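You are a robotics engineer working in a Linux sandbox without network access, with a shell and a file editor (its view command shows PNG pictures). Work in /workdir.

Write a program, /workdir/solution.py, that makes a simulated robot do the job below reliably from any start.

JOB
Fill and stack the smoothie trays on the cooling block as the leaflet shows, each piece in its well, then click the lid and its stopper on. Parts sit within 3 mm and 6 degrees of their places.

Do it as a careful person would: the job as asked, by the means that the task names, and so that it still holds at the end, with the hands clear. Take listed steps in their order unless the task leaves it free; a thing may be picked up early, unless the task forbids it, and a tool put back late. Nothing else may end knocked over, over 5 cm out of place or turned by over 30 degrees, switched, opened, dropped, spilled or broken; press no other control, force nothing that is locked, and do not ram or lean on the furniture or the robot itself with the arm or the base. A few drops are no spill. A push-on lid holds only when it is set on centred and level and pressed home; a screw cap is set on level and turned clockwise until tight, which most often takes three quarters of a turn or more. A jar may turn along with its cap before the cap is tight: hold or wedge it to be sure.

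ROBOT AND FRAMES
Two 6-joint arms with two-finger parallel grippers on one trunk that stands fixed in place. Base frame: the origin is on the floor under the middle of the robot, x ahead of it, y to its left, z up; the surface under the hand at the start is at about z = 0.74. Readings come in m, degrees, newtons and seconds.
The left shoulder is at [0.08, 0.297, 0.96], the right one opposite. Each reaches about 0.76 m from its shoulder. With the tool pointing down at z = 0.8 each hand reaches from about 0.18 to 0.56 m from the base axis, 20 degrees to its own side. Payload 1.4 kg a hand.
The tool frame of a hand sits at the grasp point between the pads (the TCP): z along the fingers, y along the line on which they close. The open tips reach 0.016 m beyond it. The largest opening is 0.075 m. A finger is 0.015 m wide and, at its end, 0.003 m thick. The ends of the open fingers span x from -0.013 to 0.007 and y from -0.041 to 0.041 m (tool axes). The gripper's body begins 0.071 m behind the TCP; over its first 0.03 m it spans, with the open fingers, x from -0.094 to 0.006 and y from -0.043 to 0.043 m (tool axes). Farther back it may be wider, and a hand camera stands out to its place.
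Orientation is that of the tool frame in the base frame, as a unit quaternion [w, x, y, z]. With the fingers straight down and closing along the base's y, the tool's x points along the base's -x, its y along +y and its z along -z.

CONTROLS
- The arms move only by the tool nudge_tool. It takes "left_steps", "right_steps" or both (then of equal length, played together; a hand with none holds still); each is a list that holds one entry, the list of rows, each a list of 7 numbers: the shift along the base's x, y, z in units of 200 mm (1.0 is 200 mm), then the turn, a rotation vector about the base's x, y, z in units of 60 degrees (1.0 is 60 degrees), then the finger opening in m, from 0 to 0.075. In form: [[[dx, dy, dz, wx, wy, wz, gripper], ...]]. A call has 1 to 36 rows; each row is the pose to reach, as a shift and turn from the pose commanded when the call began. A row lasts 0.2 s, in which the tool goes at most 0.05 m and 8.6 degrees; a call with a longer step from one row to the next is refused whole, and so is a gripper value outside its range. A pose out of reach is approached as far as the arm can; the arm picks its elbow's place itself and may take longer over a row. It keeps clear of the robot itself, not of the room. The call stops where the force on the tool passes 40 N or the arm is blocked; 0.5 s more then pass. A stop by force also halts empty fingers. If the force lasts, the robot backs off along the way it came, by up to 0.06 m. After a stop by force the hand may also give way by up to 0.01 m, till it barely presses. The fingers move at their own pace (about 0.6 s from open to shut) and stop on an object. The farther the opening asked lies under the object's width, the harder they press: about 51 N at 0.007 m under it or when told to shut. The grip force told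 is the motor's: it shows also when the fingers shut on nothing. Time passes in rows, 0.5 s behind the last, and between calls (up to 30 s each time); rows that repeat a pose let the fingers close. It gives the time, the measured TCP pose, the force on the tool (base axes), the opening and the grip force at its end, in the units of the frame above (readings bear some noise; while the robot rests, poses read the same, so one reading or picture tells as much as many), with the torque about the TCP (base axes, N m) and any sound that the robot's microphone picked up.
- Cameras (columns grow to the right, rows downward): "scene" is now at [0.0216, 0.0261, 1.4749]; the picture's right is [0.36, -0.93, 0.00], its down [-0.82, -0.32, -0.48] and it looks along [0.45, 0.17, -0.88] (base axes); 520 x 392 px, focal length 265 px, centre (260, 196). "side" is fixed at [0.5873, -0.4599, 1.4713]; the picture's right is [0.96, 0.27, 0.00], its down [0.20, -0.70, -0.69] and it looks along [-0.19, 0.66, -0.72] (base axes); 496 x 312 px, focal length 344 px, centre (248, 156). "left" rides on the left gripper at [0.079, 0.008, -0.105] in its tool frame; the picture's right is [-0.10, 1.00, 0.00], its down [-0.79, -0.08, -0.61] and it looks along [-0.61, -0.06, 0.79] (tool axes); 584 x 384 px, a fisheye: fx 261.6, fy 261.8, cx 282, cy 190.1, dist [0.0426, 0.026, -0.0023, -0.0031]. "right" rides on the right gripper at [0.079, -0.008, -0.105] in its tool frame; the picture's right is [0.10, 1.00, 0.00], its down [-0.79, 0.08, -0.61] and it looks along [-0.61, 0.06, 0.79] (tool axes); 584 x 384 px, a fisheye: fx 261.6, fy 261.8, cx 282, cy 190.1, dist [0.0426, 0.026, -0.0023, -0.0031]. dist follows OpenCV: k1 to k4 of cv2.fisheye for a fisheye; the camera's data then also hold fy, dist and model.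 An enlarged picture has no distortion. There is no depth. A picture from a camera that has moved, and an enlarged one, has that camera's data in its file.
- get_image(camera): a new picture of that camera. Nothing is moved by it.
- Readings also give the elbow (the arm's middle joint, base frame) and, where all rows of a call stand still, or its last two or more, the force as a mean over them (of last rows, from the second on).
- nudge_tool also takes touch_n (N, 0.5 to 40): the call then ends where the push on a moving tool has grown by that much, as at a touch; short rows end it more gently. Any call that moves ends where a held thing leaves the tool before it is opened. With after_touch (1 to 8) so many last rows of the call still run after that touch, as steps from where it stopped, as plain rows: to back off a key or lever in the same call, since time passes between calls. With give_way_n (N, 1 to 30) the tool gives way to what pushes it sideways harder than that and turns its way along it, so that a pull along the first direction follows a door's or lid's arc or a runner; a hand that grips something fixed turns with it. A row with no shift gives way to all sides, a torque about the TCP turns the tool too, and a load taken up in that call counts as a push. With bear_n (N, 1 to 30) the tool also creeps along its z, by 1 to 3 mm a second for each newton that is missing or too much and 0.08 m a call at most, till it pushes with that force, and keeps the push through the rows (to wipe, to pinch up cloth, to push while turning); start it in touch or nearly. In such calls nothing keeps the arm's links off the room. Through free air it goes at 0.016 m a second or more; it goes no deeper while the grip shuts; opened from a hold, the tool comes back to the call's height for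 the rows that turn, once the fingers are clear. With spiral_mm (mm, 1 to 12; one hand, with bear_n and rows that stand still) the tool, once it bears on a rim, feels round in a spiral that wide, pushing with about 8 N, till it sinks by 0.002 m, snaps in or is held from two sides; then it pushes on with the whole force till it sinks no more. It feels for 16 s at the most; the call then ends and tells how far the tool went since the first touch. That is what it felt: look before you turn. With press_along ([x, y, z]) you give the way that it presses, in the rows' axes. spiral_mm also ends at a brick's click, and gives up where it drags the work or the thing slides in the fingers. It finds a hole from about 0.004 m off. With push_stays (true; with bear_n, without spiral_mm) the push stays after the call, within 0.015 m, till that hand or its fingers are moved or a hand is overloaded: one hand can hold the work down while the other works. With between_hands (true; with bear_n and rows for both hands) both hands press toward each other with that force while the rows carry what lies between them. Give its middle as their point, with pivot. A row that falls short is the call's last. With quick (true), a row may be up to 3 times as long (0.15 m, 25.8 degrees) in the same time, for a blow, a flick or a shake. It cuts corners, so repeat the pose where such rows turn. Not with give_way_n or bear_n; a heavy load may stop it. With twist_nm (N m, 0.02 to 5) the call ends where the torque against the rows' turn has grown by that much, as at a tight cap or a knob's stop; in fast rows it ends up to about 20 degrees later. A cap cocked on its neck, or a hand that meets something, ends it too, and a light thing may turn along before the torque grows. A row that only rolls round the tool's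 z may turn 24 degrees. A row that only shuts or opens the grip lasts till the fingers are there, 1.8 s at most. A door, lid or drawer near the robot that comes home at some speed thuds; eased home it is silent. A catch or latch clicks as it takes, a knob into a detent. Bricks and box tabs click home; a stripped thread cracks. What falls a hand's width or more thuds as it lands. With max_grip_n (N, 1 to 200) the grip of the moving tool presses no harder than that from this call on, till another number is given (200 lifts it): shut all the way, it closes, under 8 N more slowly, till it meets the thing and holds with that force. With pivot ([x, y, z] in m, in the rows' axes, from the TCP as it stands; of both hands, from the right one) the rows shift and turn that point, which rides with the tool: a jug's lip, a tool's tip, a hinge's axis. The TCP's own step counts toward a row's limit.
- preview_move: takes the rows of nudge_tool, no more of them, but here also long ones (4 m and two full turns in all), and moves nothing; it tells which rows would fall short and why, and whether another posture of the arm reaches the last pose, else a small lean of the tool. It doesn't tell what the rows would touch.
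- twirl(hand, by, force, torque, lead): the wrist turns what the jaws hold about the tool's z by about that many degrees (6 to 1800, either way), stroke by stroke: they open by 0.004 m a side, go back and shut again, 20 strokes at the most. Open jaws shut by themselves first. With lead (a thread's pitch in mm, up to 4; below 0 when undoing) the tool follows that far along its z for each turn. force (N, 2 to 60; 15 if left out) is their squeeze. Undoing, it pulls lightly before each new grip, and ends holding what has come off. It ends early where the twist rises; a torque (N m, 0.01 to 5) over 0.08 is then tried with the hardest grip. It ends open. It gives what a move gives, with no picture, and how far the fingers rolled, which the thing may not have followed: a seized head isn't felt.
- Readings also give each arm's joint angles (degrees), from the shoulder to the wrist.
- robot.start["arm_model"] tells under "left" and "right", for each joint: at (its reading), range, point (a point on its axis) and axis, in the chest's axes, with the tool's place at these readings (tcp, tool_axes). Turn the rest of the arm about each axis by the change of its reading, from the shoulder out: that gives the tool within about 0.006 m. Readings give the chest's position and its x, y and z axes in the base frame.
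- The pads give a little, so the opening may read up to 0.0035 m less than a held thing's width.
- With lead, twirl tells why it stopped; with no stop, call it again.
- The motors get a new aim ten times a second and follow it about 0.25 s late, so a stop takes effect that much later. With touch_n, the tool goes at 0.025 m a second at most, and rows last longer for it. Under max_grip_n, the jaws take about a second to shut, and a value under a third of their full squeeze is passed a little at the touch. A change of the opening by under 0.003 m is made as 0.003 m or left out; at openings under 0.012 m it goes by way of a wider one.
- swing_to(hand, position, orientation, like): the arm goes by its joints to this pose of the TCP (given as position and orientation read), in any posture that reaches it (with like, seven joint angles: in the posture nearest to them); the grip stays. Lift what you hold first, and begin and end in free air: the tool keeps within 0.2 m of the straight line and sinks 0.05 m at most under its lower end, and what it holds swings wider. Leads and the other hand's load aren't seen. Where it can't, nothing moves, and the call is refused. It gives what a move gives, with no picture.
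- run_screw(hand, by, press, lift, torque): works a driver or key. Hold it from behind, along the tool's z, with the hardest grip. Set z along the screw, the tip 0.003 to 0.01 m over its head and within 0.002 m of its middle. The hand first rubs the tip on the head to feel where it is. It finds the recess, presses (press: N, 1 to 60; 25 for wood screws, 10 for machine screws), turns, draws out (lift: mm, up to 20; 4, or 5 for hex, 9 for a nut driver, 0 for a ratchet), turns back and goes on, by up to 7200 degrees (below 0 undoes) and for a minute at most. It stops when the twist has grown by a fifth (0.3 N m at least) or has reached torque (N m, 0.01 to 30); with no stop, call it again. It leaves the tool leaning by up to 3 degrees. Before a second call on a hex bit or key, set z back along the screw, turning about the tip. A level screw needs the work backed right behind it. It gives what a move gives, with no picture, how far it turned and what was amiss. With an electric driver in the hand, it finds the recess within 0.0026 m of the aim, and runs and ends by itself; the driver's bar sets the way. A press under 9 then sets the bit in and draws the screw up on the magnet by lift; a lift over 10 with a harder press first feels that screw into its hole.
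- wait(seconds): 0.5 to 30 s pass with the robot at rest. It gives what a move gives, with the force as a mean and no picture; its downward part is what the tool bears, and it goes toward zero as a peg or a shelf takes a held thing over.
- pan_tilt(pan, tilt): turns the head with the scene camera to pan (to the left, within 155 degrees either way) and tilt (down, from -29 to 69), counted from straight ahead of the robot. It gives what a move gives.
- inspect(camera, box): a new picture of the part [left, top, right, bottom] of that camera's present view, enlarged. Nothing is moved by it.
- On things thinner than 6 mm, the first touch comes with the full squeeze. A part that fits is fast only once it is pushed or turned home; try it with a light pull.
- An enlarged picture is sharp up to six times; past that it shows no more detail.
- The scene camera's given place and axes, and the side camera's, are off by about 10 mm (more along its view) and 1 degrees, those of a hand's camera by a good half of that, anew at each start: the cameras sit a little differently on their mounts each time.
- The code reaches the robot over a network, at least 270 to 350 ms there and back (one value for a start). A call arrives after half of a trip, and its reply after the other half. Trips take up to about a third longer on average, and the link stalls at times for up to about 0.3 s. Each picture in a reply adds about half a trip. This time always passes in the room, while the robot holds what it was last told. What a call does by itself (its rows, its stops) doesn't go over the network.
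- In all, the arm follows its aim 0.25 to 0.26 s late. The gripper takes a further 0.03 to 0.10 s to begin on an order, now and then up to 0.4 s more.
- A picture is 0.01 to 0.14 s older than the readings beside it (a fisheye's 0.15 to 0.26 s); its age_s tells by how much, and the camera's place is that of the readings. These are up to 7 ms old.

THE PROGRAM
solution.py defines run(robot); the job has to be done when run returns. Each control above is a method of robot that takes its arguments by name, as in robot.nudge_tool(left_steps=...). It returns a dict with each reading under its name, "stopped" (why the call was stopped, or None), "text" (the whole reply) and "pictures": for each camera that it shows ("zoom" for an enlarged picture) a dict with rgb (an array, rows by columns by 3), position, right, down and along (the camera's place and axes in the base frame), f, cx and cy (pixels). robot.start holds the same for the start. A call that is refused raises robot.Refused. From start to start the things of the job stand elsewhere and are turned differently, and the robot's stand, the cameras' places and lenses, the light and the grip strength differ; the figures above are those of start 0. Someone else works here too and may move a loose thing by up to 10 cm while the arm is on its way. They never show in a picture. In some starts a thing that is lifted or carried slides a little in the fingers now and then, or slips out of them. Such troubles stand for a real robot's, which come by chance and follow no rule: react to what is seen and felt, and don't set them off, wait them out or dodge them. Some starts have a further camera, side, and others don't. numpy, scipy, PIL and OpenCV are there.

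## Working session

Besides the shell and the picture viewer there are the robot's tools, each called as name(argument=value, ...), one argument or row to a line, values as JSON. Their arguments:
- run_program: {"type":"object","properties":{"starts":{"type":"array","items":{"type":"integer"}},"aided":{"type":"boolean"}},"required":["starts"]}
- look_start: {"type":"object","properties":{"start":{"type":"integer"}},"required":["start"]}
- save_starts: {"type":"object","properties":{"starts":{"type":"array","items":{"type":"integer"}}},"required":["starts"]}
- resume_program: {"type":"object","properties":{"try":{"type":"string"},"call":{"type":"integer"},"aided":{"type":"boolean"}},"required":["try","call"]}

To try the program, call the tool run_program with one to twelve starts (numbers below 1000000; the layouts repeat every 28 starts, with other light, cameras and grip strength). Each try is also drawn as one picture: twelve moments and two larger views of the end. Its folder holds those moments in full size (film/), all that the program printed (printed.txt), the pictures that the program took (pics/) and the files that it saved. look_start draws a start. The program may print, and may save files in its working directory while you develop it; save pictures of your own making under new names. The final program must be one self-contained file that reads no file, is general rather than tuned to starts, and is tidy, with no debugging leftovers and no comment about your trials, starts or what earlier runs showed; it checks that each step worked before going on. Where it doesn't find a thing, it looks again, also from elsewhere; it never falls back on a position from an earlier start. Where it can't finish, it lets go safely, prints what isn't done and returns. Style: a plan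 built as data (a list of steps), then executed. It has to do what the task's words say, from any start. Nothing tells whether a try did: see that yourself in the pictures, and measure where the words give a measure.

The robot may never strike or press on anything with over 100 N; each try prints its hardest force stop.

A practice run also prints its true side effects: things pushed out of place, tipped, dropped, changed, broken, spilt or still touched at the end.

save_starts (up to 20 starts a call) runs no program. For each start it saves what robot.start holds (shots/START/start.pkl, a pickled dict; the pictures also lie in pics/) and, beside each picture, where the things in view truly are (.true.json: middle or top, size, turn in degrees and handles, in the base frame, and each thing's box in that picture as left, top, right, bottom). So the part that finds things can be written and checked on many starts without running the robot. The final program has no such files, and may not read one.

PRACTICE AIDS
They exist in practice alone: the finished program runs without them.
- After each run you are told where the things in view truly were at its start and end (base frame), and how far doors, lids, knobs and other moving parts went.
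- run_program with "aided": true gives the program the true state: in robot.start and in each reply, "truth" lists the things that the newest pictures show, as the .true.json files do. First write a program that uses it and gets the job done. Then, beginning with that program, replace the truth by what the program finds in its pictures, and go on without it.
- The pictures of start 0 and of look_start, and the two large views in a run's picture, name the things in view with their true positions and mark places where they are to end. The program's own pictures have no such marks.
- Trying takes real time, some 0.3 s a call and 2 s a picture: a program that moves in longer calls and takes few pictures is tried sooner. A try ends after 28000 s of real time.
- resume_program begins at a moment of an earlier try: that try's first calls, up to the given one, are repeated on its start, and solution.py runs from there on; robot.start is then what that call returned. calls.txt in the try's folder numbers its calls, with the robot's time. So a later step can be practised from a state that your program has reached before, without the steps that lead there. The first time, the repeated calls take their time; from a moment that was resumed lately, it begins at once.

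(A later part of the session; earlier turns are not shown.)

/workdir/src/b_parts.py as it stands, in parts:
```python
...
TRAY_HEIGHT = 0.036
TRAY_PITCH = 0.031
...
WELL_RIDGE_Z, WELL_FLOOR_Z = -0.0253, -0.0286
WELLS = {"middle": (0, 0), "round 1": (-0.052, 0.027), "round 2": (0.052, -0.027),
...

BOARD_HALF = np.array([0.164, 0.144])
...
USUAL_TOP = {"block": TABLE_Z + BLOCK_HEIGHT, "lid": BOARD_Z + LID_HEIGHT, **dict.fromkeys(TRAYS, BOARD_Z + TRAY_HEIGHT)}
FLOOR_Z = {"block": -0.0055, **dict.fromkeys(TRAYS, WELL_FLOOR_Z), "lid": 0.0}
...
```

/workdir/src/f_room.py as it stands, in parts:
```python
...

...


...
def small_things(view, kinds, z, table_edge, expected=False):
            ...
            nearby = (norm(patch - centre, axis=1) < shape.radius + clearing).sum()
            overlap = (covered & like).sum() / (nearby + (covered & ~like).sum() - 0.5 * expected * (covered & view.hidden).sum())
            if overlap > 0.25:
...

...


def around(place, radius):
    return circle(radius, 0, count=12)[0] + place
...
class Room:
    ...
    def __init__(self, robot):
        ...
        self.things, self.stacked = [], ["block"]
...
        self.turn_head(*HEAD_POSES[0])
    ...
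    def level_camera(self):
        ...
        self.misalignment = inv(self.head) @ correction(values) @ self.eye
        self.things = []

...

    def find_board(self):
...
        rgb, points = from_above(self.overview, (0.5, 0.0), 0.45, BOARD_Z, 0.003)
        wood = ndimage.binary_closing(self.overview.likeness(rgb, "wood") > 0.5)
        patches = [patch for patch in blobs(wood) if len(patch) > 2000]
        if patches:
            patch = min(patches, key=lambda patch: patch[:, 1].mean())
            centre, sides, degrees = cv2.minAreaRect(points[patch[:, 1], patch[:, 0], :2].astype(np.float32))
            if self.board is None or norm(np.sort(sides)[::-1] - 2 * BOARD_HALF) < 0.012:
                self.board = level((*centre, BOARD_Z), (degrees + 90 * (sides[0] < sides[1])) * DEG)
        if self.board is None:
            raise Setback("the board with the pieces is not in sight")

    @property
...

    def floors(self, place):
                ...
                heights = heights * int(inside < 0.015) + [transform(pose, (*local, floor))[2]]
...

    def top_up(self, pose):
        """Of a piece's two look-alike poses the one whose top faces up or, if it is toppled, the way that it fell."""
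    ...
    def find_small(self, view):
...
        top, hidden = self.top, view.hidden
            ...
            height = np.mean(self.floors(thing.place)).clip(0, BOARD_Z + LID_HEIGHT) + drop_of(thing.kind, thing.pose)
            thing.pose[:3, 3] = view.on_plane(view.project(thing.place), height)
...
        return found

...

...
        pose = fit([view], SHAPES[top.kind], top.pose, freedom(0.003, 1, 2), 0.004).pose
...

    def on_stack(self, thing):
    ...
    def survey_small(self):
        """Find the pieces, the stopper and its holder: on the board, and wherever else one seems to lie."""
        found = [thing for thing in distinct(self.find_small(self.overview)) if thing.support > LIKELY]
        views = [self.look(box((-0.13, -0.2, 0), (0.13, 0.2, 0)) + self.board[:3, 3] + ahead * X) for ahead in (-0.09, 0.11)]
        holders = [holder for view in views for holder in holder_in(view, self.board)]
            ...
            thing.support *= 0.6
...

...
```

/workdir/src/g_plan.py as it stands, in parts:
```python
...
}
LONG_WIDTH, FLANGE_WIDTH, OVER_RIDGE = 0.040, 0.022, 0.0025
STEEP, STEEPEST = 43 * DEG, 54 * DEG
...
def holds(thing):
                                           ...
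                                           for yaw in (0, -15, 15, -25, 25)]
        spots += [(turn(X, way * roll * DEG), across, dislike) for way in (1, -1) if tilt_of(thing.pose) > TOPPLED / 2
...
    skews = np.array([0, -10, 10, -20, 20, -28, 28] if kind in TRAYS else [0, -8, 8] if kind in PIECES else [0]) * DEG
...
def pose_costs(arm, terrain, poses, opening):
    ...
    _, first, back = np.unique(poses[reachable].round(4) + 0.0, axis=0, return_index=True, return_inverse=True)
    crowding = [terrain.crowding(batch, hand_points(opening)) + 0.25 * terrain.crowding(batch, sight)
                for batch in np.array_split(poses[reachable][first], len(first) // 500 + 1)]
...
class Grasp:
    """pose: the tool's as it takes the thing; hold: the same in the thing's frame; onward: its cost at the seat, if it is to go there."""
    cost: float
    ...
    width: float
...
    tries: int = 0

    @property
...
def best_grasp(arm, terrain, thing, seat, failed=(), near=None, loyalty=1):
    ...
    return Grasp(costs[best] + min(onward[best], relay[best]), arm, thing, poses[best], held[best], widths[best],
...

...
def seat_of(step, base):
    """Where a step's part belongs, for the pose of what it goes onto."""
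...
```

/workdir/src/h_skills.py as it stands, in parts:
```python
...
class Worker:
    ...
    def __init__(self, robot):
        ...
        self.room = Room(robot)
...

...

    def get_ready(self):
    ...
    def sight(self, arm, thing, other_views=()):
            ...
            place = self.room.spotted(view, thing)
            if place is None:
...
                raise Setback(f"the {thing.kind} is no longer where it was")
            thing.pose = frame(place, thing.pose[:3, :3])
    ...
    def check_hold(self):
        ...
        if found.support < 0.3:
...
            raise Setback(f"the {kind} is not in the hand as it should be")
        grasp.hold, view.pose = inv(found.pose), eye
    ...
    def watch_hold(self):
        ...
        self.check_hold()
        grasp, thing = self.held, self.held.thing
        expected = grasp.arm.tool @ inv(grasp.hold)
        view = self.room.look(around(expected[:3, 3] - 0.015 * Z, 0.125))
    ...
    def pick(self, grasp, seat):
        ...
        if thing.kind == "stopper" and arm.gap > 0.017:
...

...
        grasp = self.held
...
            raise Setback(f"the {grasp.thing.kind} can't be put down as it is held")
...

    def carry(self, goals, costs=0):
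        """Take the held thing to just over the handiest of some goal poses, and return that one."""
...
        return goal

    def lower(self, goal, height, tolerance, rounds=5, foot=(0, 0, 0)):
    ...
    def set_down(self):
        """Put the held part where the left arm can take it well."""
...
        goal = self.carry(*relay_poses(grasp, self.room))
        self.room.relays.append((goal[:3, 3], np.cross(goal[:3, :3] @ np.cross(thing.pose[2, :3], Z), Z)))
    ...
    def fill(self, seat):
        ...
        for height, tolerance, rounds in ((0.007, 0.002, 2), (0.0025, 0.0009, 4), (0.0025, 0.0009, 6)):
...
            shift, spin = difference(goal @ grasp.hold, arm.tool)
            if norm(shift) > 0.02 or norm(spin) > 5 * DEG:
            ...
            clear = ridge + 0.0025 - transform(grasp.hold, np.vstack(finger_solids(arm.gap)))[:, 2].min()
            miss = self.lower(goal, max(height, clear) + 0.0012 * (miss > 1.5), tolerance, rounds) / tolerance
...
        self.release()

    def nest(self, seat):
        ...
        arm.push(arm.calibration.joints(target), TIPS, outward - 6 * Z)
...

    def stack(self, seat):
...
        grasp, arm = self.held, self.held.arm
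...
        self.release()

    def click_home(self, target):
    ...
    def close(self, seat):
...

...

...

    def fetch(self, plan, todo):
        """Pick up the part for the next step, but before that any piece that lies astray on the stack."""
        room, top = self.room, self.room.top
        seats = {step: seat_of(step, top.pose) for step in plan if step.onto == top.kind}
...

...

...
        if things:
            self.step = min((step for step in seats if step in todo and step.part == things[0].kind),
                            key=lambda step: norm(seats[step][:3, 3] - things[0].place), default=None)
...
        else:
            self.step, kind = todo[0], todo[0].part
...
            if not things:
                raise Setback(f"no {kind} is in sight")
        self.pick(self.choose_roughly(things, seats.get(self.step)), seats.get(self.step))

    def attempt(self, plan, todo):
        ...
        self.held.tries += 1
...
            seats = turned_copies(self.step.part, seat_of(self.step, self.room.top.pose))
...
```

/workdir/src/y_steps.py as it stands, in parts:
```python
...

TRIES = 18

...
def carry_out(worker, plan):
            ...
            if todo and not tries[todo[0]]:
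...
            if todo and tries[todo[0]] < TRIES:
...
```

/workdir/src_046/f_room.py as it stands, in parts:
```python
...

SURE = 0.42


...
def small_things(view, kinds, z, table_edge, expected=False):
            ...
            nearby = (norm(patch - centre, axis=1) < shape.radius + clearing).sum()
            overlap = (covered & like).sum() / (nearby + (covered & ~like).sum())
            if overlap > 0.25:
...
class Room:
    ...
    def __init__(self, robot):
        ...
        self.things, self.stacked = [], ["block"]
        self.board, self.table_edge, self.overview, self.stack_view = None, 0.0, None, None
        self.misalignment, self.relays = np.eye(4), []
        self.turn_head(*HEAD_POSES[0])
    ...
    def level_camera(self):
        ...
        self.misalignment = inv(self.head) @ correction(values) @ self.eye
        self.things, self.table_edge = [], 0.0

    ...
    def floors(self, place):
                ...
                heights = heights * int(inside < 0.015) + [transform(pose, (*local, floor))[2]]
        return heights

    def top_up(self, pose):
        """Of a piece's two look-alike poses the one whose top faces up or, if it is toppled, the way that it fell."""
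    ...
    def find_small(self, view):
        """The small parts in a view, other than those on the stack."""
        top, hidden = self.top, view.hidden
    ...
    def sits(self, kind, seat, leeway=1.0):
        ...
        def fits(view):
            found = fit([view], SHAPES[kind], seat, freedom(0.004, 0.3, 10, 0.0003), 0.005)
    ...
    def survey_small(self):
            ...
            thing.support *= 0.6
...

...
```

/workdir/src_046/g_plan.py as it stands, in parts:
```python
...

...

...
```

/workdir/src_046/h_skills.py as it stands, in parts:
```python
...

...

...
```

```bash
cd /workdir; cp -r src src_046
cat tools/ed.py | head -20; tools/r <<'E'
from ed import *
sub('b_parts.py','BOARD_HALF = np.array([0.164, 0.144])\n','BOARD_HALF = np.array([0.164, 0.144])\nBOARD_TO_TABLE_EDGE = 0.040\n','TRAY_PITCH = 0.031\n','TRAY_PITCH = 0.031\nTRAY_SLACK = 0.0009\n','\n\n\n\n\n# ---','\n\n\n# ---')
put('f_room.py','find_board','''    def find_board(self):
        """Find the board that holds the pieces."""
        rgb, points = from_above(self.overview, (0.5, 0.0), 0.45, BOARD_Z, 0.003)
        wood = ndimage.binary_closing(self.overview.likeness(rgb, "wood") > 0.5)
        patches = [patch for patch in blobs(wood) if len(patch) > 2000]
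        if patches:
            patch = min(patches, key=lambda patch: patch[:, 1].mean())
            centre, sides, degrees = cv2.minAreaRect(points[patch[:, 1], patch[:, 0], :2].astype(np.float32))
            if self.board is None or norm(np.sort(sides)[::-1] - 2 * BOARD_HALF) < 0.012:
                self.board = level((*centre, BOARD_Z), (degrees + 90 * (sides[0] < sides[1])) * DEG)
        if self.board is None:
            raise Setback("the board with the pieces is not in sight")

    @property
    def table_edge(self):
        return self.board[0, 3] - BOARD_HALF[0] - BOARD_TO_TABLE_EDGE
''')
put('f_room.py','find_on_stack','''    def find_on_stack(self, view):
        """The pose of the stack's top in a view, and the small parts on it: those in a well, and any that show beside them."""
        top, found = self.top, []
        pose = fit([view], SHAPES[top.kind], top.pose, freedom(0.003, 1, 2), 0.004).pose
        view.hidden = hidden = view.hidden | ~view.cover([box((*-RIM_HALF + WALL, 0), (*RIM_HALF - WALL, 0))], pose)
        for kind in PIECES if top.kind in TRAYS else ():
            like = view.mask(kind)
            for seat in [well_seat(pose, well, kind) for well in WELLS if well.startswith("long") != (kind in ROUND)]:
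                covered = view.cover(BODIES[kind], seat)
                if (like & covered).sum() > 0.55 * covered.sum():
                    piece = fit([view], SHAPES[kind], seat, IN_A_WELL, 0.005)
                    found += [Thing(kind, piece.pose, 1.0)] if piece.support > 0.45 else []
        seated = view.cover([transform(thing.pose, 1.12 * BODIES[thing.kind][0]) for thing in found])
        view.hidden, kinds = hidden | seated, {"block": (), "lid": ("stopper",)}.get(top.kind, PIECES)
        found += small_things(view, kinds, pose[2, 3] + FLOOR_Z[top.kind] + 0.009, self.table_edge, expected=True)
        view.hidden = hidden
        return pose, found
''')
sub('f_room.py','SURE = 0.42\n','SURE, LIKELY = 0.42, 0.35\nIN_A_WELL = freedom(0.004, 0.3, 10, 0.0003)\n',
'seat, freedom(0.004, 0.3, 10, 0.0003), 0.005)','seat, IN_A_WELL, 0.005)',
'''        self.board, self.table_edge, self.overview, self.stack_view = None, 0.0, None, None
        self.misalignment, self.relays = np.eye(4), []''','''        self.board, self.overview, self.stack_view = None, None, None
        self.misalignment, self.relays, self.phantoms = np.eye(4), [], []''',
'self.things, self.table_edge = [], 0.0','self.things = []',
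'''        return heights

''','''        return [height for height in heights if abs(height + 0.01 - place[2]) < 0.035] or heights

''',
'''        """The small parts in a view, other than those on the stack."""''','''        """The small parts in a view, other than those on the stack; less is made of one that a hand looked for in vain."""''',
'''view.on_plane(view.project(thing.place), height)
''','''view.on_plane(view.project(thing.place), height)
            in_vain = sum(kind == thing.kind and norm(place - thing.place) < 0.025 for kind, place in self.phantoms)
            thing.support -= max(thing.support - LIKELY, 0) * (1 - 0.35 ** in_vain)
''',
'if thing.support > 0.35]\n        views','if thing.support > LIKELY]\n        views',
'''        found += holders + [thing for view in views for thing in self.find_small(view)] + self.find_on_stack()
        self.things += distinct([thing for thing in found if thing.support > 0.35])''','''        self.stack_view = self.look(around(self.top.place - 0.01 * Z, 0.115))
        self.top.pose, on_stack = self.find_on_stack(self.stack_view)
        found += holders + [thing for view in views for thing in self.find_small(view)] + on_stack
        self.things += distinct([thing for thing in found if thing.support > LIKELY])''',
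'''def around(place, radius):''','''def well_seat(tray_pose, well, kind):
    return tray_pose @ frame((*WELLS[well], WELL_FLOOR_Z + drop_of(kind, np.eye(4))))


def around(place, radius):''',
'(covered & ~like).sum())','(covered & ~like).sum() - 0.5 * expected * (covered & view.hidden).sum())')
sub('g_plan.py','''    if step.well:
        return base @ frame((*WELLS[step.well], WELL_FLOOR_Z + drop_of(step.part, np.eye(4))))
    return base @ frame(RISE.get(step.part, KNOB_HEIGHT) * Z)''','''    return well_seat(base, step.well, step.part) if step.well else base @ frame(RISE.get(step.part, KNOB_HEIGHT) * Z)''',
'0.05 * terrain.crowding(batch, sight)','0.25 * terrain.crowding(batch, sight)',
'0.040, 0.022, 0.002','0.040, 0.022, 0.0025',
'''[(turn(X, roll * DEG), 0.017, 1.0) for roll in (-120, -60, 60, 120) if tilt_of(thing.pose) > TOPPLED]''','''[(turn(X, way * roll * DEG), across, dislike) for way in (1, -1) if tilt_of(thing.pose) > TOPPLED / 2
                  for roll, across, dislike in ((30, 0.018, 3), (60, 0.017, 1), (120, 0.017, 1))]''',
'''direct: it can go to its seat so."""''','''onward: its cost at the seat, if it is to go there."""''',
'''    direct: bool
    tries: int = 0
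''','''    onward: float | None
    tries: int = 0
''',
'onward[best] < relay[best])','onward[best] if onward[best] < relay[best] else None)')
sub('h_skills.py','''        self.ready, self.held, self.step = False, None, None
        self.tried, self.misses, self.clicked = [], 0, set()
''','''        self.ready, self.held, self.step, self.clicked = False, None, None, set()
        self.start_afresh()

    def start_afresh(self):
        """Forget what was learnt from the tries at the last step."""
        self.tried, self.misses, self.correction = [], 0, np.zeros(3)
''',
'''            if place is None:
                raise''','''            if place is None:
                self.room.phantoms.append((thing.kind, thing.place))
                raise''',
'''            grasp.direct = False
            raise Setback(f"the {kind} is not in''','''            grasp.onward = None
            raise Setback(f"the {kind} is not in''',
'grasp.width, grasp.direct = FLANGE_WIDTH, False','grasp.width, grasp.onward = FLANGE_WIDTH, None',
'if self.held.direct and','if self.held.onward and')
put('h_skills.py','carry','''    def handiest(self, goals, costs=0):
        """The best of some goal poses for the held thing, unless it has shifted so in the fingers that none will do."""
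        grasp = self.held
        costs = costs + pose_costs(grasp.arm, Terrain(self.room), goals @ grasp.hold, grasp.opening)
        if not costs.min() < (grasp.onward or np.inf) + 7:
            grasp.onward = None
            raise Setback(f"the {grasp.thing.kind} can't be put down as it is held")
        return goals[costs.argmin()]

    def carry(self, goals, costs=0):
        """Take the held thing to just over the handiest of some goal poses, and return that one."""
        grasp, goal = self.held, self.handiest(goals, costs)
        self.hover(grasp.arm, goal @ grasp.hold, [grasp.load])
        return goal
''')
put('h_skills.py','stack','''    def stack(self, seat):
        """Nest the held tray, and ease it back from the walls to the middle of the rim below."""
        grasp, arm = self.held, self.held.arm
        target, outward = self.nest(seat)
        arm.push(arm.calibration.joints(target), TIPS, 0 * Z)
        self.lower(moved(arm.tool @ inv(grasp.hold), -TRAY_SLACK * outward), 0.001, 0.0005, 4)
        self.release()
''')
sub('h_skills.py','''        return target

''','''        return target, outward

''','self.click_home(self.nest(seat))','self.click_home(self.nest(seat)[0])',
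'''        grasp, thing = self.held, self.held.thing
        goal = self.carry(*relay''','''        grasp, thing, self.held.onward = self.held, self.held.thing, None
        goal = self.carry(*relay''',
'''            goal = self.aim(seat)
            shift, spin = difference(goal @''','''            goal = moved(self.aim(seat), self.correction)
            self.handiest(seat[None])
            shift, spin = difference(goal @''',
'''tolerance, rounds) / tolerance
        self.release()''','''tolerance, rounds) / tolerance
        if miss > 3:
            raise Setback(f"the {grasp.thing.kind} did not get down into its well")
        self.release()''')
put('h_skills.py','fetch','''    def look_into_stack(self):
        """Look behind the top tray's walls, where the head does not see, with a hand camera."""
        room, arm = self.room, self.arms[0]
        for roll in (-90, 90):
            self.travel(arm, self.vantage(arm, room.top.place + 0.02 * Z, roll * DEG), Terrain(room))
            found = distinct(room.find_on_stack(arm.look(around(room.top.place, 0.115)))[1])
            room.things += [thing for thing in found if all(norm(thing.place - other.place) > 0.019 for other in room.all(*PIECES))]

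    def fetch(self, plan, todo):
        """Pick up the part for the next step, but before that any piece that lies astray on the stack."""
        room, top = self.room, self.room.top
        seats = {step: seat_of(step, top.pose) for step in plan if step.onto == top.kind}
        taken = [(step.part, seat[:3, 3]) for step, seat in seats.items() if step.well and step not in todo]

        def loose(kinds, support):
            return [thing for thing in room.all(*kinds) if thing.support > support
                    and not any(kind == thing.kind and norm(thing.place - place) < 0.012 for kind, place in taken)]

        if top.kind in TRAYS and any(len(loose([kind], SURE)) < sum(step.part == kind for step in todo) for kind in PIECES):
            self.look_into_stack()
        things = list(filter(room.on_stack, loose(PIECES, SURE)))[:1]
        if things:
            self.step = min((step for step in seats if step in todo and step.part == things[0].kind),
                            key=lambda step: norm(seats[step][:3, 3] - things[0].place), default=None)
            miss = (things[0].place - seats.get(self.step, top.pose)[:3, 3])
            if norm(miss) < 0.005:
                self.correction = (self.correction - miss * [0.4, 0.4, 0]).clip(-0.0015, 0.0015)
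        else:
            self.step, kind = todo[0], todo[0].part
            things = (loose([kind], SURE) or self.search(kind) or loose([kind], LIKELY))[:sum(step.part == kind for step in todo)]
            if not things:
                raise Setback(f"no {kind} is in sight")
        self.pick(self.choose_roughly(things, seats.get(self.step)), seats.get(self.step))
''')
sub('y_steps.py','worker.tried, worker.misses = [], 0','worker.start_afresh()','TRIES = 14','TRIES = 18')
s=open('tools/dev.py').read().replace('g.direct','g.onward').replace('direct {g.onward}','on {g.onward and round(g.onward,1)}');open('tools/dev.py','w').write(s)
E
grep -n "direct" src/*.py; tools/r tools/lint.py; sed -n 1,21p tools/t19.py
```

```text
def sub(f,*pairs):
    f='/workdir/'+(f if '/' in f else 'src/'+f);s=open(f).read()
    for a,b in zip(pairs[::2],pairs[1::2]):
        assert a in s,(f,a);s=s.replace(a,b)
    open(f,'w').write(s)
def put(f,name,text,after=None):
    """replace (or insert after `after`) a def/class by name; text='' deletes"""
    import re
    f='/workdir/'+(f if '/' in f else 'src/'+f);L=open(f).read().split('\n')
    def span(name):
        I=[i for i,l in enumerate(L) if re.match(r' *(def|class) '+name+r'[(:]',l)];assert len(I)==1,(name,I);i=I[0];ind=len(L[i])-len(L[i].lstrip());j=i+1
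        while j<len(L) and (not L[j].strip() or len(L[j])-len(L[j].lstrip())>ind):j+=1
        while not L[j-1].strip():j-=1
        return i,j,ind
    i,j,ind=span(after or name);new=text.strip('\n').split('\n') if text else []
    if after:L[j:j]=['']*(1 if ind else 2)+new
    else:L[i-(0 if text else 1 if ind else 2):j]=new
    open(f,'w').write('\n'.join(L))
undefined top self
unused {'SIDE'}
from lib import *
from types import SimpleNamespace as NS
def world(st):
    room=object.__new__(Room);room.__dict__.update(st['room']);room.relays=st['room'].get('relays',st['room'].get('half_righted',[]));room.things=[Thing(*t) for t in st['things']];arms=[]
    for side,v in zip(ARM_BASES,st['arms']):c=Calibration(ARM_BASES[side],v[2]);c.values=v[0];arms.append(NS(side=side,calibration=c))
    return room,arms
if __name__=='__main__':
 for d in sys.argv[1:]:
  C,N=notes(d)
  for n,k in N:
    if 'state' in k:st=k['state']
    if k.get('msg','').startswith('===') :s0=st
    if k.get('who')=='resting':last=k
    if (k.get('msg','').startswith('approach') or 'within reach' in k.get('msg','')) and 'tray' not in k['msg'].split(' at ')[0].split(':')[-1] and tilt_of(last['pose'])>TOPPLED:
        room,arms=world(s0);th=min(room.all(last['kind']),key=lambda t:norm(t.place-last['pose'][:3,3]));th.pose=room.top_up(last['pose']);out=''
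        for it in range(4):
            g=min((best_grasp(a,Terrain(room,th),th,None) for a in arms),key=lambda g:g.cost);room.things.remove(th)
            P,c=relay_poses(g,room);c=c+pose_costs(g.arm,Terrain(room),P@g.hold,g.opening);p=P[c.argmin()]
            out+=f' {np.arccos(th.pose[2,2])/DEG:.0f} [{g.arm.side[0]} w{g.width*1e3:.0f} c{g.cost:.0f} l{tilt_of(g.pose)/DEG:.0f} -> ({p[0,3]:.2f},{p[1,3]:.2f}) c{c.min():.0f} l{tilt_of(p@g.hold)/DEG:.0f}]';th.pose=p;room.things.append(th)
            if tilt_of(p)<45*DEG:break
        print(d[9:],n,th.kind,out,round(tilt_of(p)/DEG))
```

```bash
cd /workdir; wc -l src/*.py; ls tools; ls runs | tail -20
```

```text
   110 src/a_base.py
   138 src/b_parts.py
   311 src/c_vision.py
   106 src/d_chain.py
   243 src/e_arm.py
   353 src/f_room.py
   224 src/g_plan.py
   464 src/h_skills.py
    52 src/y_steps.py
  2001 total
build.py
col.py
dev.py
e1.py
e2.py
e3.py
e4.py
e5.py
e6.py
e7.py
e8.py
ed.py
grade.py
kin0.py
lib.py
lint.py
mont.py
r
rec.py
summ.py
t1.py
t10.py
t11.py
t12.py
t13.py
t14.py
t15.py
t16.py
t17.py
t18.py
t19.py
t2.py
t20.py
t21.py
t22.py
t23.py
t24.py
t25.py
t26.py
t27.py
t28.py
t29.py
t3.py
t4.py
t5.py
t6.py
t7.py
t8.py
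t9.py
v0.py
x1.py
x2.py
x3.py
x4.py
x5.py
x6.py
x7.py
x8.py
x9.py
043_start162
043_start165
043_start6
043_start9
045_start293
046_start295
046_start298
046_start301
046_start302
046_start303
046_start305
046_start307
046_start308
046_start309
046_start310
046_start311
046_start313
047_start303
047_start307
047_start310
```

```bash
cd /workdir; cat src/h_skills.py
```

```text
# ---------------------------------------------------------------- handling

HOVER = 0.04
SEEKING = np.vstack([0 * X, 0 * X, around(0, 0.0015)[[0, 6, 3, 9]], 0 * X, around(0, 0.0028)[[0, 6, 2, 8, 4, 10]]])
TIPPING, INSET = 0.006, 0.004
CORNERS = np.array(list(product((1, -1), (1, -1), [0])))
PLAY = {**dict.fromkeys(PIECES, np.array([0.0015, 0.0007, 0.0006, 4 * DEG, 6 * DEG, 6 * DEG])),
        "stopper": np.array([0.003, 0.0007, 0.003, 3 * DEG, 14 * DEG, 6 * DEG]),
        **dict.fromkeys((*TRAYS, "lid"), freedom(0.006, 4, 4))}
SIGHTING_ERROR = np.diag(freedom(0.0008, 0.2, 0.2) ** 2)


class Worker:
    """The two arms and the head, and what they can do together."""

    def __init__(self, robot):
        self.robot = robot
        self.arms = [Arm(robot, side) for side in ARM_BASES]
        self.room = Room(robot)
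        self.ready, self.held, self.step, self.clicked = False, None, None, set()
        self.start_afresh()

    def start_afresh(self):
        """Forget what was learnt from the tries at the last step."""
        self.tried, self.misses, self.correction = [], 0, np.zeros(3)

    def get_ready(self):
        for arm in self.arms:
            arm.anchor()
            arm.glide(np.linspace(arm.motors, arm.PARKED[arm.side], 20), 0.042)
            arm.find_mount()
        self.room.survey_flats()
        self.room.level_camera()
        self.survey()
        for arm in self.arms:
            self.calibrate(arm)
            self.park(arm)
        self.ready = True

    def survey(self):
        """Clear the head's view and look over the table, or with a full hand only at the stack."""
        if self.held:
            self.stand_by()
            self.room.follow_stack()
        else:
            for arm in self.arms:
                self.park(arm)
            self.room.survey_flats(self.clicked)
            self.room.survey_small()

    def travel(self, arm, goal, terrain, load=(), clearance=0.018, **options):
        """Go to some joint angles: straight up, over all that is in the way, and straight down."""
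        points = np.vstack([hand_points(arm.gap), hand_points(max(arm.opening, arm.gap)), *load])
        line = np.linspace(arm.motors, goal, int(np.abs(goal - arm.motors).max() / DEG) + 2)
        lift = np.zeros(len(line))
        for _ in range(3):
            lift += (terrain.lift_needed(arm.calibration.tool(raised(line, lift)), points) + clearance).clip(0)
            lift = np.minimum(np.maximum.accumulate(lift), np.maximum.accumulate(lift[::-1])[::-1])
        lift = ndimage.uniform_filter1d(ndimage.maximum_filter1d(lift, 17), 15, mode="nearest")
        path = [raised(line[0], np.linspace(0, lift[0], 8)), raised(line, lift), raised(goal, np.linspace(lift[-1], 0, 8))]
        arm.glide(np.vstack(path), np.r_[[0.018] * 8, [0.04] * len(line), [0.018] * 8], **options)

    def hover(self, arm, pose, load=()):
        """Go to just over a tool pose, and anchor the arm there for the fine moves that follow."""
        self.travel(arm, raised(arm.calibration.joints(pose), HOVER), Terrain(self.room), load)
        if joint_margin(arm.motors) > 0:
            with suppress(self.robot.Refused):
                arm.anchor()

    def park(self, arm):
        if np.abs(arm.motors - arm.PARKED[arm.side]).max() > 15 * DEG:
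            self.travel(arm, arm.PARKED[arm.side], Terrain(self.room), hold=1)

    def vantage(self, arm, place, roll):
        """Joint angles from which the hand camera sees a place well, with the wrist rolled about so."""
        offset = place - ARM_BASES[arm.side]
        azimuth, distance = np.arctan2(offset[1], offset[0]), norm(offset[:2])
        lean, back, rolls = np.array(list(product(np.arange(0, 55, 5) * DEG, np.arange(0, 0.35, 0.02), (roll, roll / 2)))).T
        poses = level(place, azimuth) @ frame(np.outer(-back, X) + 0.095 * Z) @ turn(Y, np.pi - lean) @ turn(Z, rolls)
        joints = arm.calibration.joints(poses)
        seen = (inv(poses @ arm.calibration.mount) @ [*place, 1])[:, :3]
        off_axis = np.arccos(unit(seen) @ unit(np.array([0, -0.25, 1])))
        return joints[np.argmin(5 * norm(seen, axis=1) + 2 * off_axis ** 2 + 0.3 * lean + 0.3 * np.abs(rolls - roll)
                                + 100 * (joint_margin(joints) < 2 * DEG))]

    def calibrate(self, arm):
        """Learn an arm's errors by looking from several sides at parts that the head has measured."""
        tour = {"left": [("pink tray", 20), ("yellow tray", 70), ("green tray", -70), ("lid", -40), ("lid", 60)],
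                "right": [("lid", -70), ("lid", 0), ("lid", 70)]}[arm.side]
        terrain, cast_known = Terrain(self.room), False
        for kind, roll in tour:
            for thing in self.room.all(kind):
                self.travel(arm, self.vantage(arm, thing.place, roll * DEG), terrain, clearance=0.05)
                view = arm.look(around(thing.place, 0.14))
                if not cast_known:
                    view.cast = arm.camera.cast = cast_like(view, self.room.overview)
                    cast_known = True
                found = Fit(thing.pose, 0, None)
                for shift in (0 * X, *around(0, 0.025)[::2]):
                    if found.support < 0.55:
                        again = fit([view], SHAPES[kind], moved(thing.pose, shift), freedom(0.02, 5, 5), 0.025)
                        found = max(found, again, key=support_of)
                if found.support > 0.4:
                    arm.calibration.learn(arm.links, inv(view.pose) @ found.pose, thing.pose, SIGHTING_ERROR + 9 * found.covariance)

    def stand_by(self):
        """Take the held thing to the side of the stack."""
        grasp, arm = self.held, self.held.arm
        aside = self.room.top.place - ARM_BASES[arm.side]
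        joints = np.array([0, 33, 85, 62, 0, 0]) * DEG
        joints[AZIMUTH] = np.arctan2(aside[1], aside[0]) + (42 if arm.side == "left" else -42) * DEG
        joints[ROLL] = arm.motors[ROLL]
        terrain, points = Terrain(self.room), np.vstack([hand_points(arm.gap), grasp.load])
        lift = terrain.lift_needed(arm.calibration.tool(joints), points) + 0.025
        self.travel(arm, raised(joints, max(lift, 0)), terrain, [grasp.load])

    def sight(self, arm, thing, other_views=()):
        """A resting thing's pose as the arm's own camera sees it."""
        shape = SHAPES[thing.kind]
        view = arm.look(around(thing.place, shape.radius + 0.024))
        if thing.kind in SMALL:
            place = self.room.spotted(view, thing)
            if place is None:
                self.room.phantoms.append((thing.kind, thing.place))
                raise Setback(f"the {thing.kind} is no longer where it was")
            thing.pose = frame(place, thing.pose[:3, :3])
            found = resting_pose([view, *other_views], thing, self.room.floors(place))
        else:
            found = fit([view], shape, thing.pose, freedom(0.004, 0.7, 1), 0.008)
        if found.support < (0.22 if thing is self.room.top else 0.35):
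            raise Setback(f"the {thing.kind} does not look as it did")
        return self.room.top_up(found.pose) if thing.kind in PIECES else found.pose

    def check_hold(self):
        """Measure with the hand camera how the held thing lies in the fingers. Returns the view."""
        grasp, arm, kind = self.held, self.held.arm, self.held.thing.kind
        place, top = transform(arm.tool, grasp.point), self.room.top
        view = arm.look(around(place, SHAPES[kind].radius + 0.015))
        if kind in PIECES:
            walls = [transform(top.pose, solid) for solid in BODIES[top.kind] if solid[:, 2].max() == 0]
            view.hidden |= view.cover([wall + 0.0015 * Z for wall in walls if view.scale(wall.mean(0)) > view.scale(place)])
        eye, view.pose = view.pose, inv(arm.tool) @ view.pose
        found = fit([view], SHAPES[kind], inv(grasp.hold), PLAY[kind], 0.006 if kind in SMALL else 0.012)
        if found.support < 0.3:
            grasp.onward = None
            raise Setback(f"the {kind} is not in the hand as it should be")
        grasp.hold, view.pose = inv(found.pose), eye
        return view

    def watch_hold(self):
        """Measure with the head where the held tray or lid is, which also takes up what the arm is off by."""
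        self.check_hold()
        grasp, thing = self.held, self.held.thing
        expected = grasp.arm.tool @ inv(grasp.hold)
        view = self.room.look(around(expected[:3, 3] - 0.015 * Z, 0.125))
        found = fit([view], SHAPES[thing.kind], expected, freedom(0.003, 1, 1.5, 0.002), 0.008)
        if found.support > 0.25:
            grasp.hold = inv(found.pose) @ grasp.arm.tool
        return view, grasp.arm.tool @ inv(grasp.hold)

    def terrain_around(self, thing):
        return Terrain(self.room, thing if thing.kind in SMALL else None)

    def choose(self, things, seat):
        """The handiest grasp on any of some things."""
        grasps = []
        for thing in sorted(things, key=lambda thing: norm(thing.place - self.room.top.place)):
            terrain, tries = self.terrain_around(thing), sum(norm(pose[:3, 3] - thing.place) < 0.03 for pose in self.tried)
            for arm in self.arms:
                grasps.append(best_grasp(arm, terrain, thing, seat, self.tried))
                grasps[-1].cost += 2 * tries
                if grasps[-1].cost < 2.5:
                    return grasps[-1]
        best = min(grasps, key=lambda grasp: grasp.cost)
        if np.isinf(best.cost):
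            raise Setback(f"no {best.thing.kind} is within reach")
        return best

    def choose_roughly(self, things, seat):
        """A first grasp on things seen from afar, which may lie higher than they seem to."""
        for _ in range(3):
            with suppress(Setback):
                return self.choose(things, seat)
            for thing in things:
                thing.pose = moved(thing.pose, 0.006 * unit(self.room.eye[:3, 3] - thing.place))
        return self.choose(things, seat)

    def approach(self, grasp, seat):
        """Hover over a thing and look at it again from close by, till the grasp planned from there holds good."""
        thing, failed = grasp.thing, self.tried
        head_views = [self.room.look(around(thing.place, 0.03))] if thing.kind in SMALL else []
        head_views = [view for view in head_views if self.room.spotted(view, thing) is not None]
        for attempt in range(4):
            arm, planned, grasp.arm.opening = grasp.arm, grasp, grasp.opening
            self.tried = [*failed, planned.pose]
            self.hover(arm, planned.pose)
            thing.pose = self.sight(arm, thing, head_views)
            grasp = best_grasp(arm, self.terrain_around(thing), thing, seat, failed, planned.pose, 1 + 2 * attempt)
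            shift, spin = difference(grasp.pose, planned.pose)
            if grasp.cost > planned.cost + 10:
                grasp = self.choose([thing], seat)
            elif norm(shift) < 0.012 and norm(spin) < (20 + 5 * attempt) * DEG:
                return grasp
            if grasp.arm is not arm:
                self.park(arm)
        raise Setback(f"no steady grasp was found for the {thing.kind}")

    def pick(self, grasp, seat):
        grasp = self.approach(grasp, seat)
        arm, thing, grip = grasp.arm, grasp.thing, GRIPS[grasp.thing.kind]
        arm.opening = grasp.opening
        arm.poise(grasp.pose, grip.point, 0.019)
        arm.settle(moved(grasp.pose, 0.017 * Z), grip.point, 0.0025, rounds=3)
        if arm.settle(grasp.pose, grip.point, 0.001, rounds=3) > 0.004:
            arm.rise(0.02)
            raise Setback(f"the fingers did not get round the {thing.kind}")
        arm.settle(grasp.pose, grip.point, 0.001, rounds=2)
        arm.shut(grip.force, grasp.width + 0.002 * (tilt_of(thing.pose) > 15 * DEG))
        if thing.kind == "stopper" and arm.gap > 0.017:
            grasp.width, grasp.onward = FLANGE_WIDTH, None
        if abs(arm.gap + 0.0015 - grasp.width) > (0.0022 if thing.kind in TRAYS else 0.005) or arm.grip_force < 2 * NO_GRIP:
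            arm.open(grasp.opening)
            arm.rise(0.02)
            raise Setback(f"the fingers did not close on the {thing.kind}")
        grasp.hold = grasp.hold @ frame((transform(inv(grasp.pose) @ arm.tool, grip.point) - grip.point) * [1, 0, 1])
        self.held, arm.clicked = grasp, False
        self.room.things.remove(thing)
        arm.rise(0.02)
        self.check_hold()

    def handiest(self, goals, costs=0):
        """The best of some goal poses for the held thing, unless it has shifted so in the fingers that none will do."""
        grasp = self.held
        costs = costs + pose_costs(grasp.arm, Terrain(self.room), goals @ grasp.hold, grasp.opening)
        if not costs.min() < (grasp.onward or np.inf) + 7:
            grasp.onward = None
            raise Setback(f"the {grasp.thing.kind} can't be put down as it is held")
        return goals[costs.argmin()]

    def carry(self, goals, costs=0):
        """Take the held thing to just over the handiest of some goal poses, and return that one."""
        grasp, goal = self.held, self.handiest(goals, costs)
        self.hover(grasp.arm, goal @ grasp.hold, [grasp.load])
        return goal

    def lower(self, goal, height, tolerance, rounds=5, foot=(0, 0, 0)):
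        """Creep until the held thing, or a given point of it, is at a height over its goal. Returns the miss."""
        grasp = self.held
        radius = max(SHAPES[grasp.thing.kind].radius, 0.02)
        return grasp.arm.settle(moved(goal @ grasp.hold, height * Z), transform(inv(grasp.hold), foot), tolerance, rounds, radius)

    def release(self):
        grasp, self.held = self.held, None
        self.room.things.append(Thing(grasp.thing.kind, grasp.arm.tool @ inv(grasp.hold)))
        grasp.arm.open(grasp.opening)
        grasp.arm.rise(0.018)

    def set_down(self):
        """Put the held part where the left arm can take it well."""
        grasp, thing, self.held.onward = self.held, self.held.thing, None
        goal = self.carry(*relay_poses(grasp, self.room))
        self.room.relays.append((goal[:3, 3], np.cross(goal[:3, :3] @ np.cross(thing.pose[2, :3], Z), Z)))
        with suppress(Setback):
            self.check_hold()
        grasp.arm.poise(goal @ grasp.hold, grasp.point, 0.012)
        self.lower(goal, 0.002 * (thing.kind != "stopper"), 0.0015, rounds=3)
        self.release()

    def put_back(self):
        """Let go of the held thing where it was taken."""
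        grasp, arm = self.held, self.held.arm
        self.hover(arm, grasp.pose, [grasp.load])
        arm.poise(grasp.pose, TIPS, 0.005)
        self.release()

    def aim(self, seat):
        """A seat's pose as the holding hand's camera sees it."""
        top, arm = self.room.top, self.held.arm
        seen = inv(arm.calibration.camera(arm.links)) @ self.sight(arm, top)
        arm.calibration.learn(arm.links, seen, top.pose, 2 * SIGHTING_ERROR)
        self.check_hold()
        return arm.calibration.camera(arm.links) @ seen @ inv(top.pose) @ seat

    def fill(self, seat):
        """Lay the held piece into its well, with the fingertips kept just clear of the well's ridge."""
        grasp, arm, miss = self.held, self.held.arm, 0
        for height, tolerance, rounds in ((0.007, 0.002, 2), (0.0025, 0.0009, 4), (0.0025, 0.0009, 6)):
            goal = moved(self.aim(seat), self.correction)
            self.handiest(seat[None])
            shift, spin = difference(goal @ grasp.hold, arm.tool)
            if norm(shift) > 0.02 or norm(spin) > 5 * DEG:
                arm.poise(goal @ grasp.hold, grasp.point, 0.013)
            ridge = WELL_RIDGE_Z - WELL_FLOOR_Z - drop_of(grasp.thing.kind, np.eye(4))
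            clear = ridge + 0.0025 - transform(grasp.hold, np.vstack(finger_solids(arm.gap)))[:, 2].min()
            miss = self.lower(goal, max(height, clear) + 0.0012 * (miss > 1.5), tolerance, rounds) / tolerance
        if miss > 3:
            raise Setback(f"the {grasp.thing.kind} did not get down into its well")
        self.release()

    def nest(self, seat):
        """Dip a corner of the held tray or lid into the rim below, draw it against that rim's walls and lay it level."""
        grasp, arm, kind, top = self.held, self.held.arm, self.held.thing.kind, self.room.top
        view, pose = self.watch_hold()
        view.hidden = view.cover([np.vstack(BODIES[kind])], pose)
        below = fit([view], SHAPES[top.kind], top.pose, freedom(0.003, 0.1, 1, 0.0003), 0.004)
        if below.support < 0.2 or norm(difference(below.pose, top.pose)[0]) > 0.005:
            raise Setback(f"the {top.kind} is no longer where it was")
        corner = CORNERS[np.argsort(-CORNERS @ grasp.hold[:3, 3])[self.misses % 4]]
        self.misses += 1
        foot = corner * [*RIM_HALF - WALL, 0] - drop_of(kind, np.eye(4)) * Z
        tipped = seat @ frame(foot, rotation(np.cross(Z, corner * TIPPING / [*2 * RIM_HALF, 1]))) @ frame(-foot)
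        outward = seat[:3, :3] @ corner
        arm.poise(tipped @ grasp.hold, transform(inv(grasp.hold), foot), 0.017)
        self.lower(moved(tipped, -INSET * outward), 0.010, 0.002, 3, foot)
        self.watch_hold()
        self.lower(moved(tipped, -INSET * outward), FOOT[kind] - 0.004, 0.001, 4, foot)
        self.lower(tipped, FOOT[kind] - 0.004, 0.001, 1, foot)
        arm.push(arm.motors, transform(inv(grasp.hold), foot), 1.6 * outward)
        shift = (transform(arm.tool @ inv(grasp.hold), foot) - transform(seat, foot)) * [1, 1, 0]
        target = moved(seat, shift) @ grasp.hold
        arm.push(arm.calibration.joints(target), TIPS, outward - 6 * Z)
        return target, outward

    def stack(self, seat):
        """Nest the held tray, and ease it back from the walls to the middle of the rim below."""
        grasp, arm = self.held, self.held.arm
        target, outward = self.nest(seat)
        arm.push(arm.calibration.joints(target), TIPS, 0 * Z)
        self.lower(moved(arm.tool @ inv(grasp.hold), -TRAY_SLACK * outward), 0.001, 0.0005, 4)
        self.release()

    def click_home(self, target):
        """Press the held part down, and let go of it once it has clicked."""
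        grasp, kind = self.held, self.held.thing.kind
        grasp.arm.press(target, grasp.point)
        if not grasp.arm.clicked:
            grasp.arm.rise(0.015)
            raise Setback(f"the {kind} did not click")
        self.clicked.add(kind)
        self.release()

    def close(self, seat):
        self.click_home(self.nest(seat)[0])

    def sight_hole(self, goal):
        """The mouth of the lid's hole, measured in the same close view as the held stopper."""
        view, grasp = self.check_hold(), self.held
        stopper = view.cover(BODIES["stopper"], grasp.arm.tool @ inv(grasp.hold))
        view.hidden |= ndimage.binary_dilation(stopper, iterations=6)
        return fit([view], KNOB, goal, freedom(0.002, 0.1, 0.01), 0.003).pose

    def plug(self, seat):
        """Put the held stopper's peg into the lid's hole, aiming a little differently after each miss, and press it home."""
        grasp, arm, goal, peg = self.held, self.held.arm, self.aim(seat), FOOT["stopper"]
        for _ in range(4):
            arm.poise(goal @ grasp.hold, grasp.point, peg + 0.010)
            self.lower(goal, peg + 0.004, 0.0015, 3, -peg * Z)
            aside = SEEKING[self.misses % len(SEEKING)] - arm.drift(grasp.point, 0.002)
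            self.misses += 1
            goal = self.sight_hole(goal)
            self.lower(moved(goal, aside), peg + 0.002, 0.0004, 8, -peg * Z)
            arm.dip()
            goal = self.sight_hole(goal)
            tip = transform(inv(goal) @ arm.tool @ inv(grasp.hold), -peg * Z)
            if tip[2] < -0.0022 or arm.clicked:
                return self.click_home(goal @ grasp.hold)
            arm.rise(0.012)
        raise Setback("the stopper missed its hole")

    def recover(self):
        """After a setback: get the arms in hand again, and open any fingers that have nothing left to hold."""
        grasp = self.held
        if grasp and grasp.arm.clicked:
            self.clicked.add(grasp.thing.kind)
            self.held = None
        elif grasp:
            grasp.arm.rest(hold=5)
            if grasp.arm.gap < max(0.3 * grasp.width, grasp.width - 0.008) or grasp.arm.grip_force < NO_GRIP:
                self.held = None
        for arm in self.arms:
            if arm.shut_from and not self.held:
                arm.open(arm.shut_from)
            arm.back_off()

    def leave(self):
        """Put back what is held and take the hands away."""
        for _ in range(3):
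            with suppress(Setback, self.robot.Refused):
                self.recover()
                if self.held:
                    self.put_back()
        for arm in self.arms:
            with suppress(Setback, self.robot.Refused):
                self.park(arm)

    def is_done(self, step, was_done):
        room = self.room
        if step.action != "fill":
            return step.part in (room.stacked if step.action == "stack" else self.clicked)
        if step.onto != room.top.kind:
            return step.onto in room.stacked
        if any(room.on_stack(flat) for flat in room.all(*RISE) if flat is not room.top):
            return was_done
        return room.sits(step.part, seat_of(step, room.top.pose), 1.5 if was_done else 1.0)

    def search(self, kind):
        """Look for a missing part with the head turned other ways, then with the hand cameras behind the stack."""
        room, found = self.room, self.room.search(kind)
        for arm, way in product(self.arms, around(0, 0.13)[::3]) if kind in SMALL else ():
            if not found:
                place = (room.top.place + way) * [1, 1, 0] + BOARD_Z * Z
                self.survey()
                self.travel(arm, raised(self.vantage(arm, place, 0), 0.13), Terrain(room))
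                found = [thing for thing in room.find_small(arm.look(around(place, 0.15))) if thing.kind == kind and thing.support > SURE]
        room.things = distinct(found + room.things)
        return [thing for thing in found if thing in room.things]

    def look_into_stack(self):
        """Look behind the top tray's walls, where the head does not see, with a hand camera."""
        room, arm = self.room, self.arms[0]
        for roll in (-90, 90):
            self.travel(arm, self.vantage(arm, room.top.place + 0.02 * Z, roll * DEG), Terrain(room))
            found = distinct(room.find_on_stack(arm.look(around(room.top.place, 0.115)))[1])
            room.things += [thing for thing in found if all(norm(thing.place - other.place) > 0.019 for other in room.all(*PIECES))]

    def fetch(self, plan, todo):
        """Pick up the part for the next step, but before that any piece that lies astray on the stack."""
        room, top = self.room, self.room.top
        seats = {step: seat_of(step, top.pose) for step in plan if step.onto == top.kind}
        taken = [(step.part, seat[:3, 3]) for step, seat in seats.items() if step.well and step not in todo]

        def loose(kinds, support):
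            return [thing for thing in room.all(*kinds) if thing.support > support
                    and not any(kind == thing.kind and norm(thing.place - place) < 0.012 for kind, place in taken)]

        if top.kind in TRAYS and any(len(loose([kind], SURE)) < sum(step.part == kind for step in todo) for kind in PIECES):
            self.look_into_stack()
        things = list(filter(room.on_stack, loose(PIECES, SURE)))[:1]
        if things:
            self.step = min((step for step in seats if step in todo and step.part == things[0].kind),
                            key=lambda step: norm(seats[step][:3, 3] - things[0].place), default=None)
            miss = (things[0].place - seats.get(self.step, top.pose)[:3, 3])
            if norm(miss) < 0.005:
                self.correction = (self.correction - miss * [0.4, 0.4, 0]).clip(-0.0015, 0.0015)
        else:
            self.step, kind = todo[0], todo[0].part
            things = (loose([kind], SURE) or self.search(kind) or loose([kind], LIKELY))[:sum(step.part == kind for step in todo)]
            if not things:
                raise Setback(f"no {kind} is in sight")
        self.pick(self.choose_roughly(things, seats.get(self.step)), seats.get(self.step))

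    def attempt(self, plan, todo):
        """One try at getting on with the steps that are still to do."""
        if not self.held:
            self.fetch(plan, todo)
        self.held.tries += 1
        if self.held.onward and self.held.tries <= 3:
            seats = turned_copies(self.step.part, seat_of(self.step, self.room.top.pose))
            getattr(self, self.step.action)(self.carry(seats))
        elif self.held.thing.kind in TRAYS:
            self.put_back()
        else:
            self.set_down()
```

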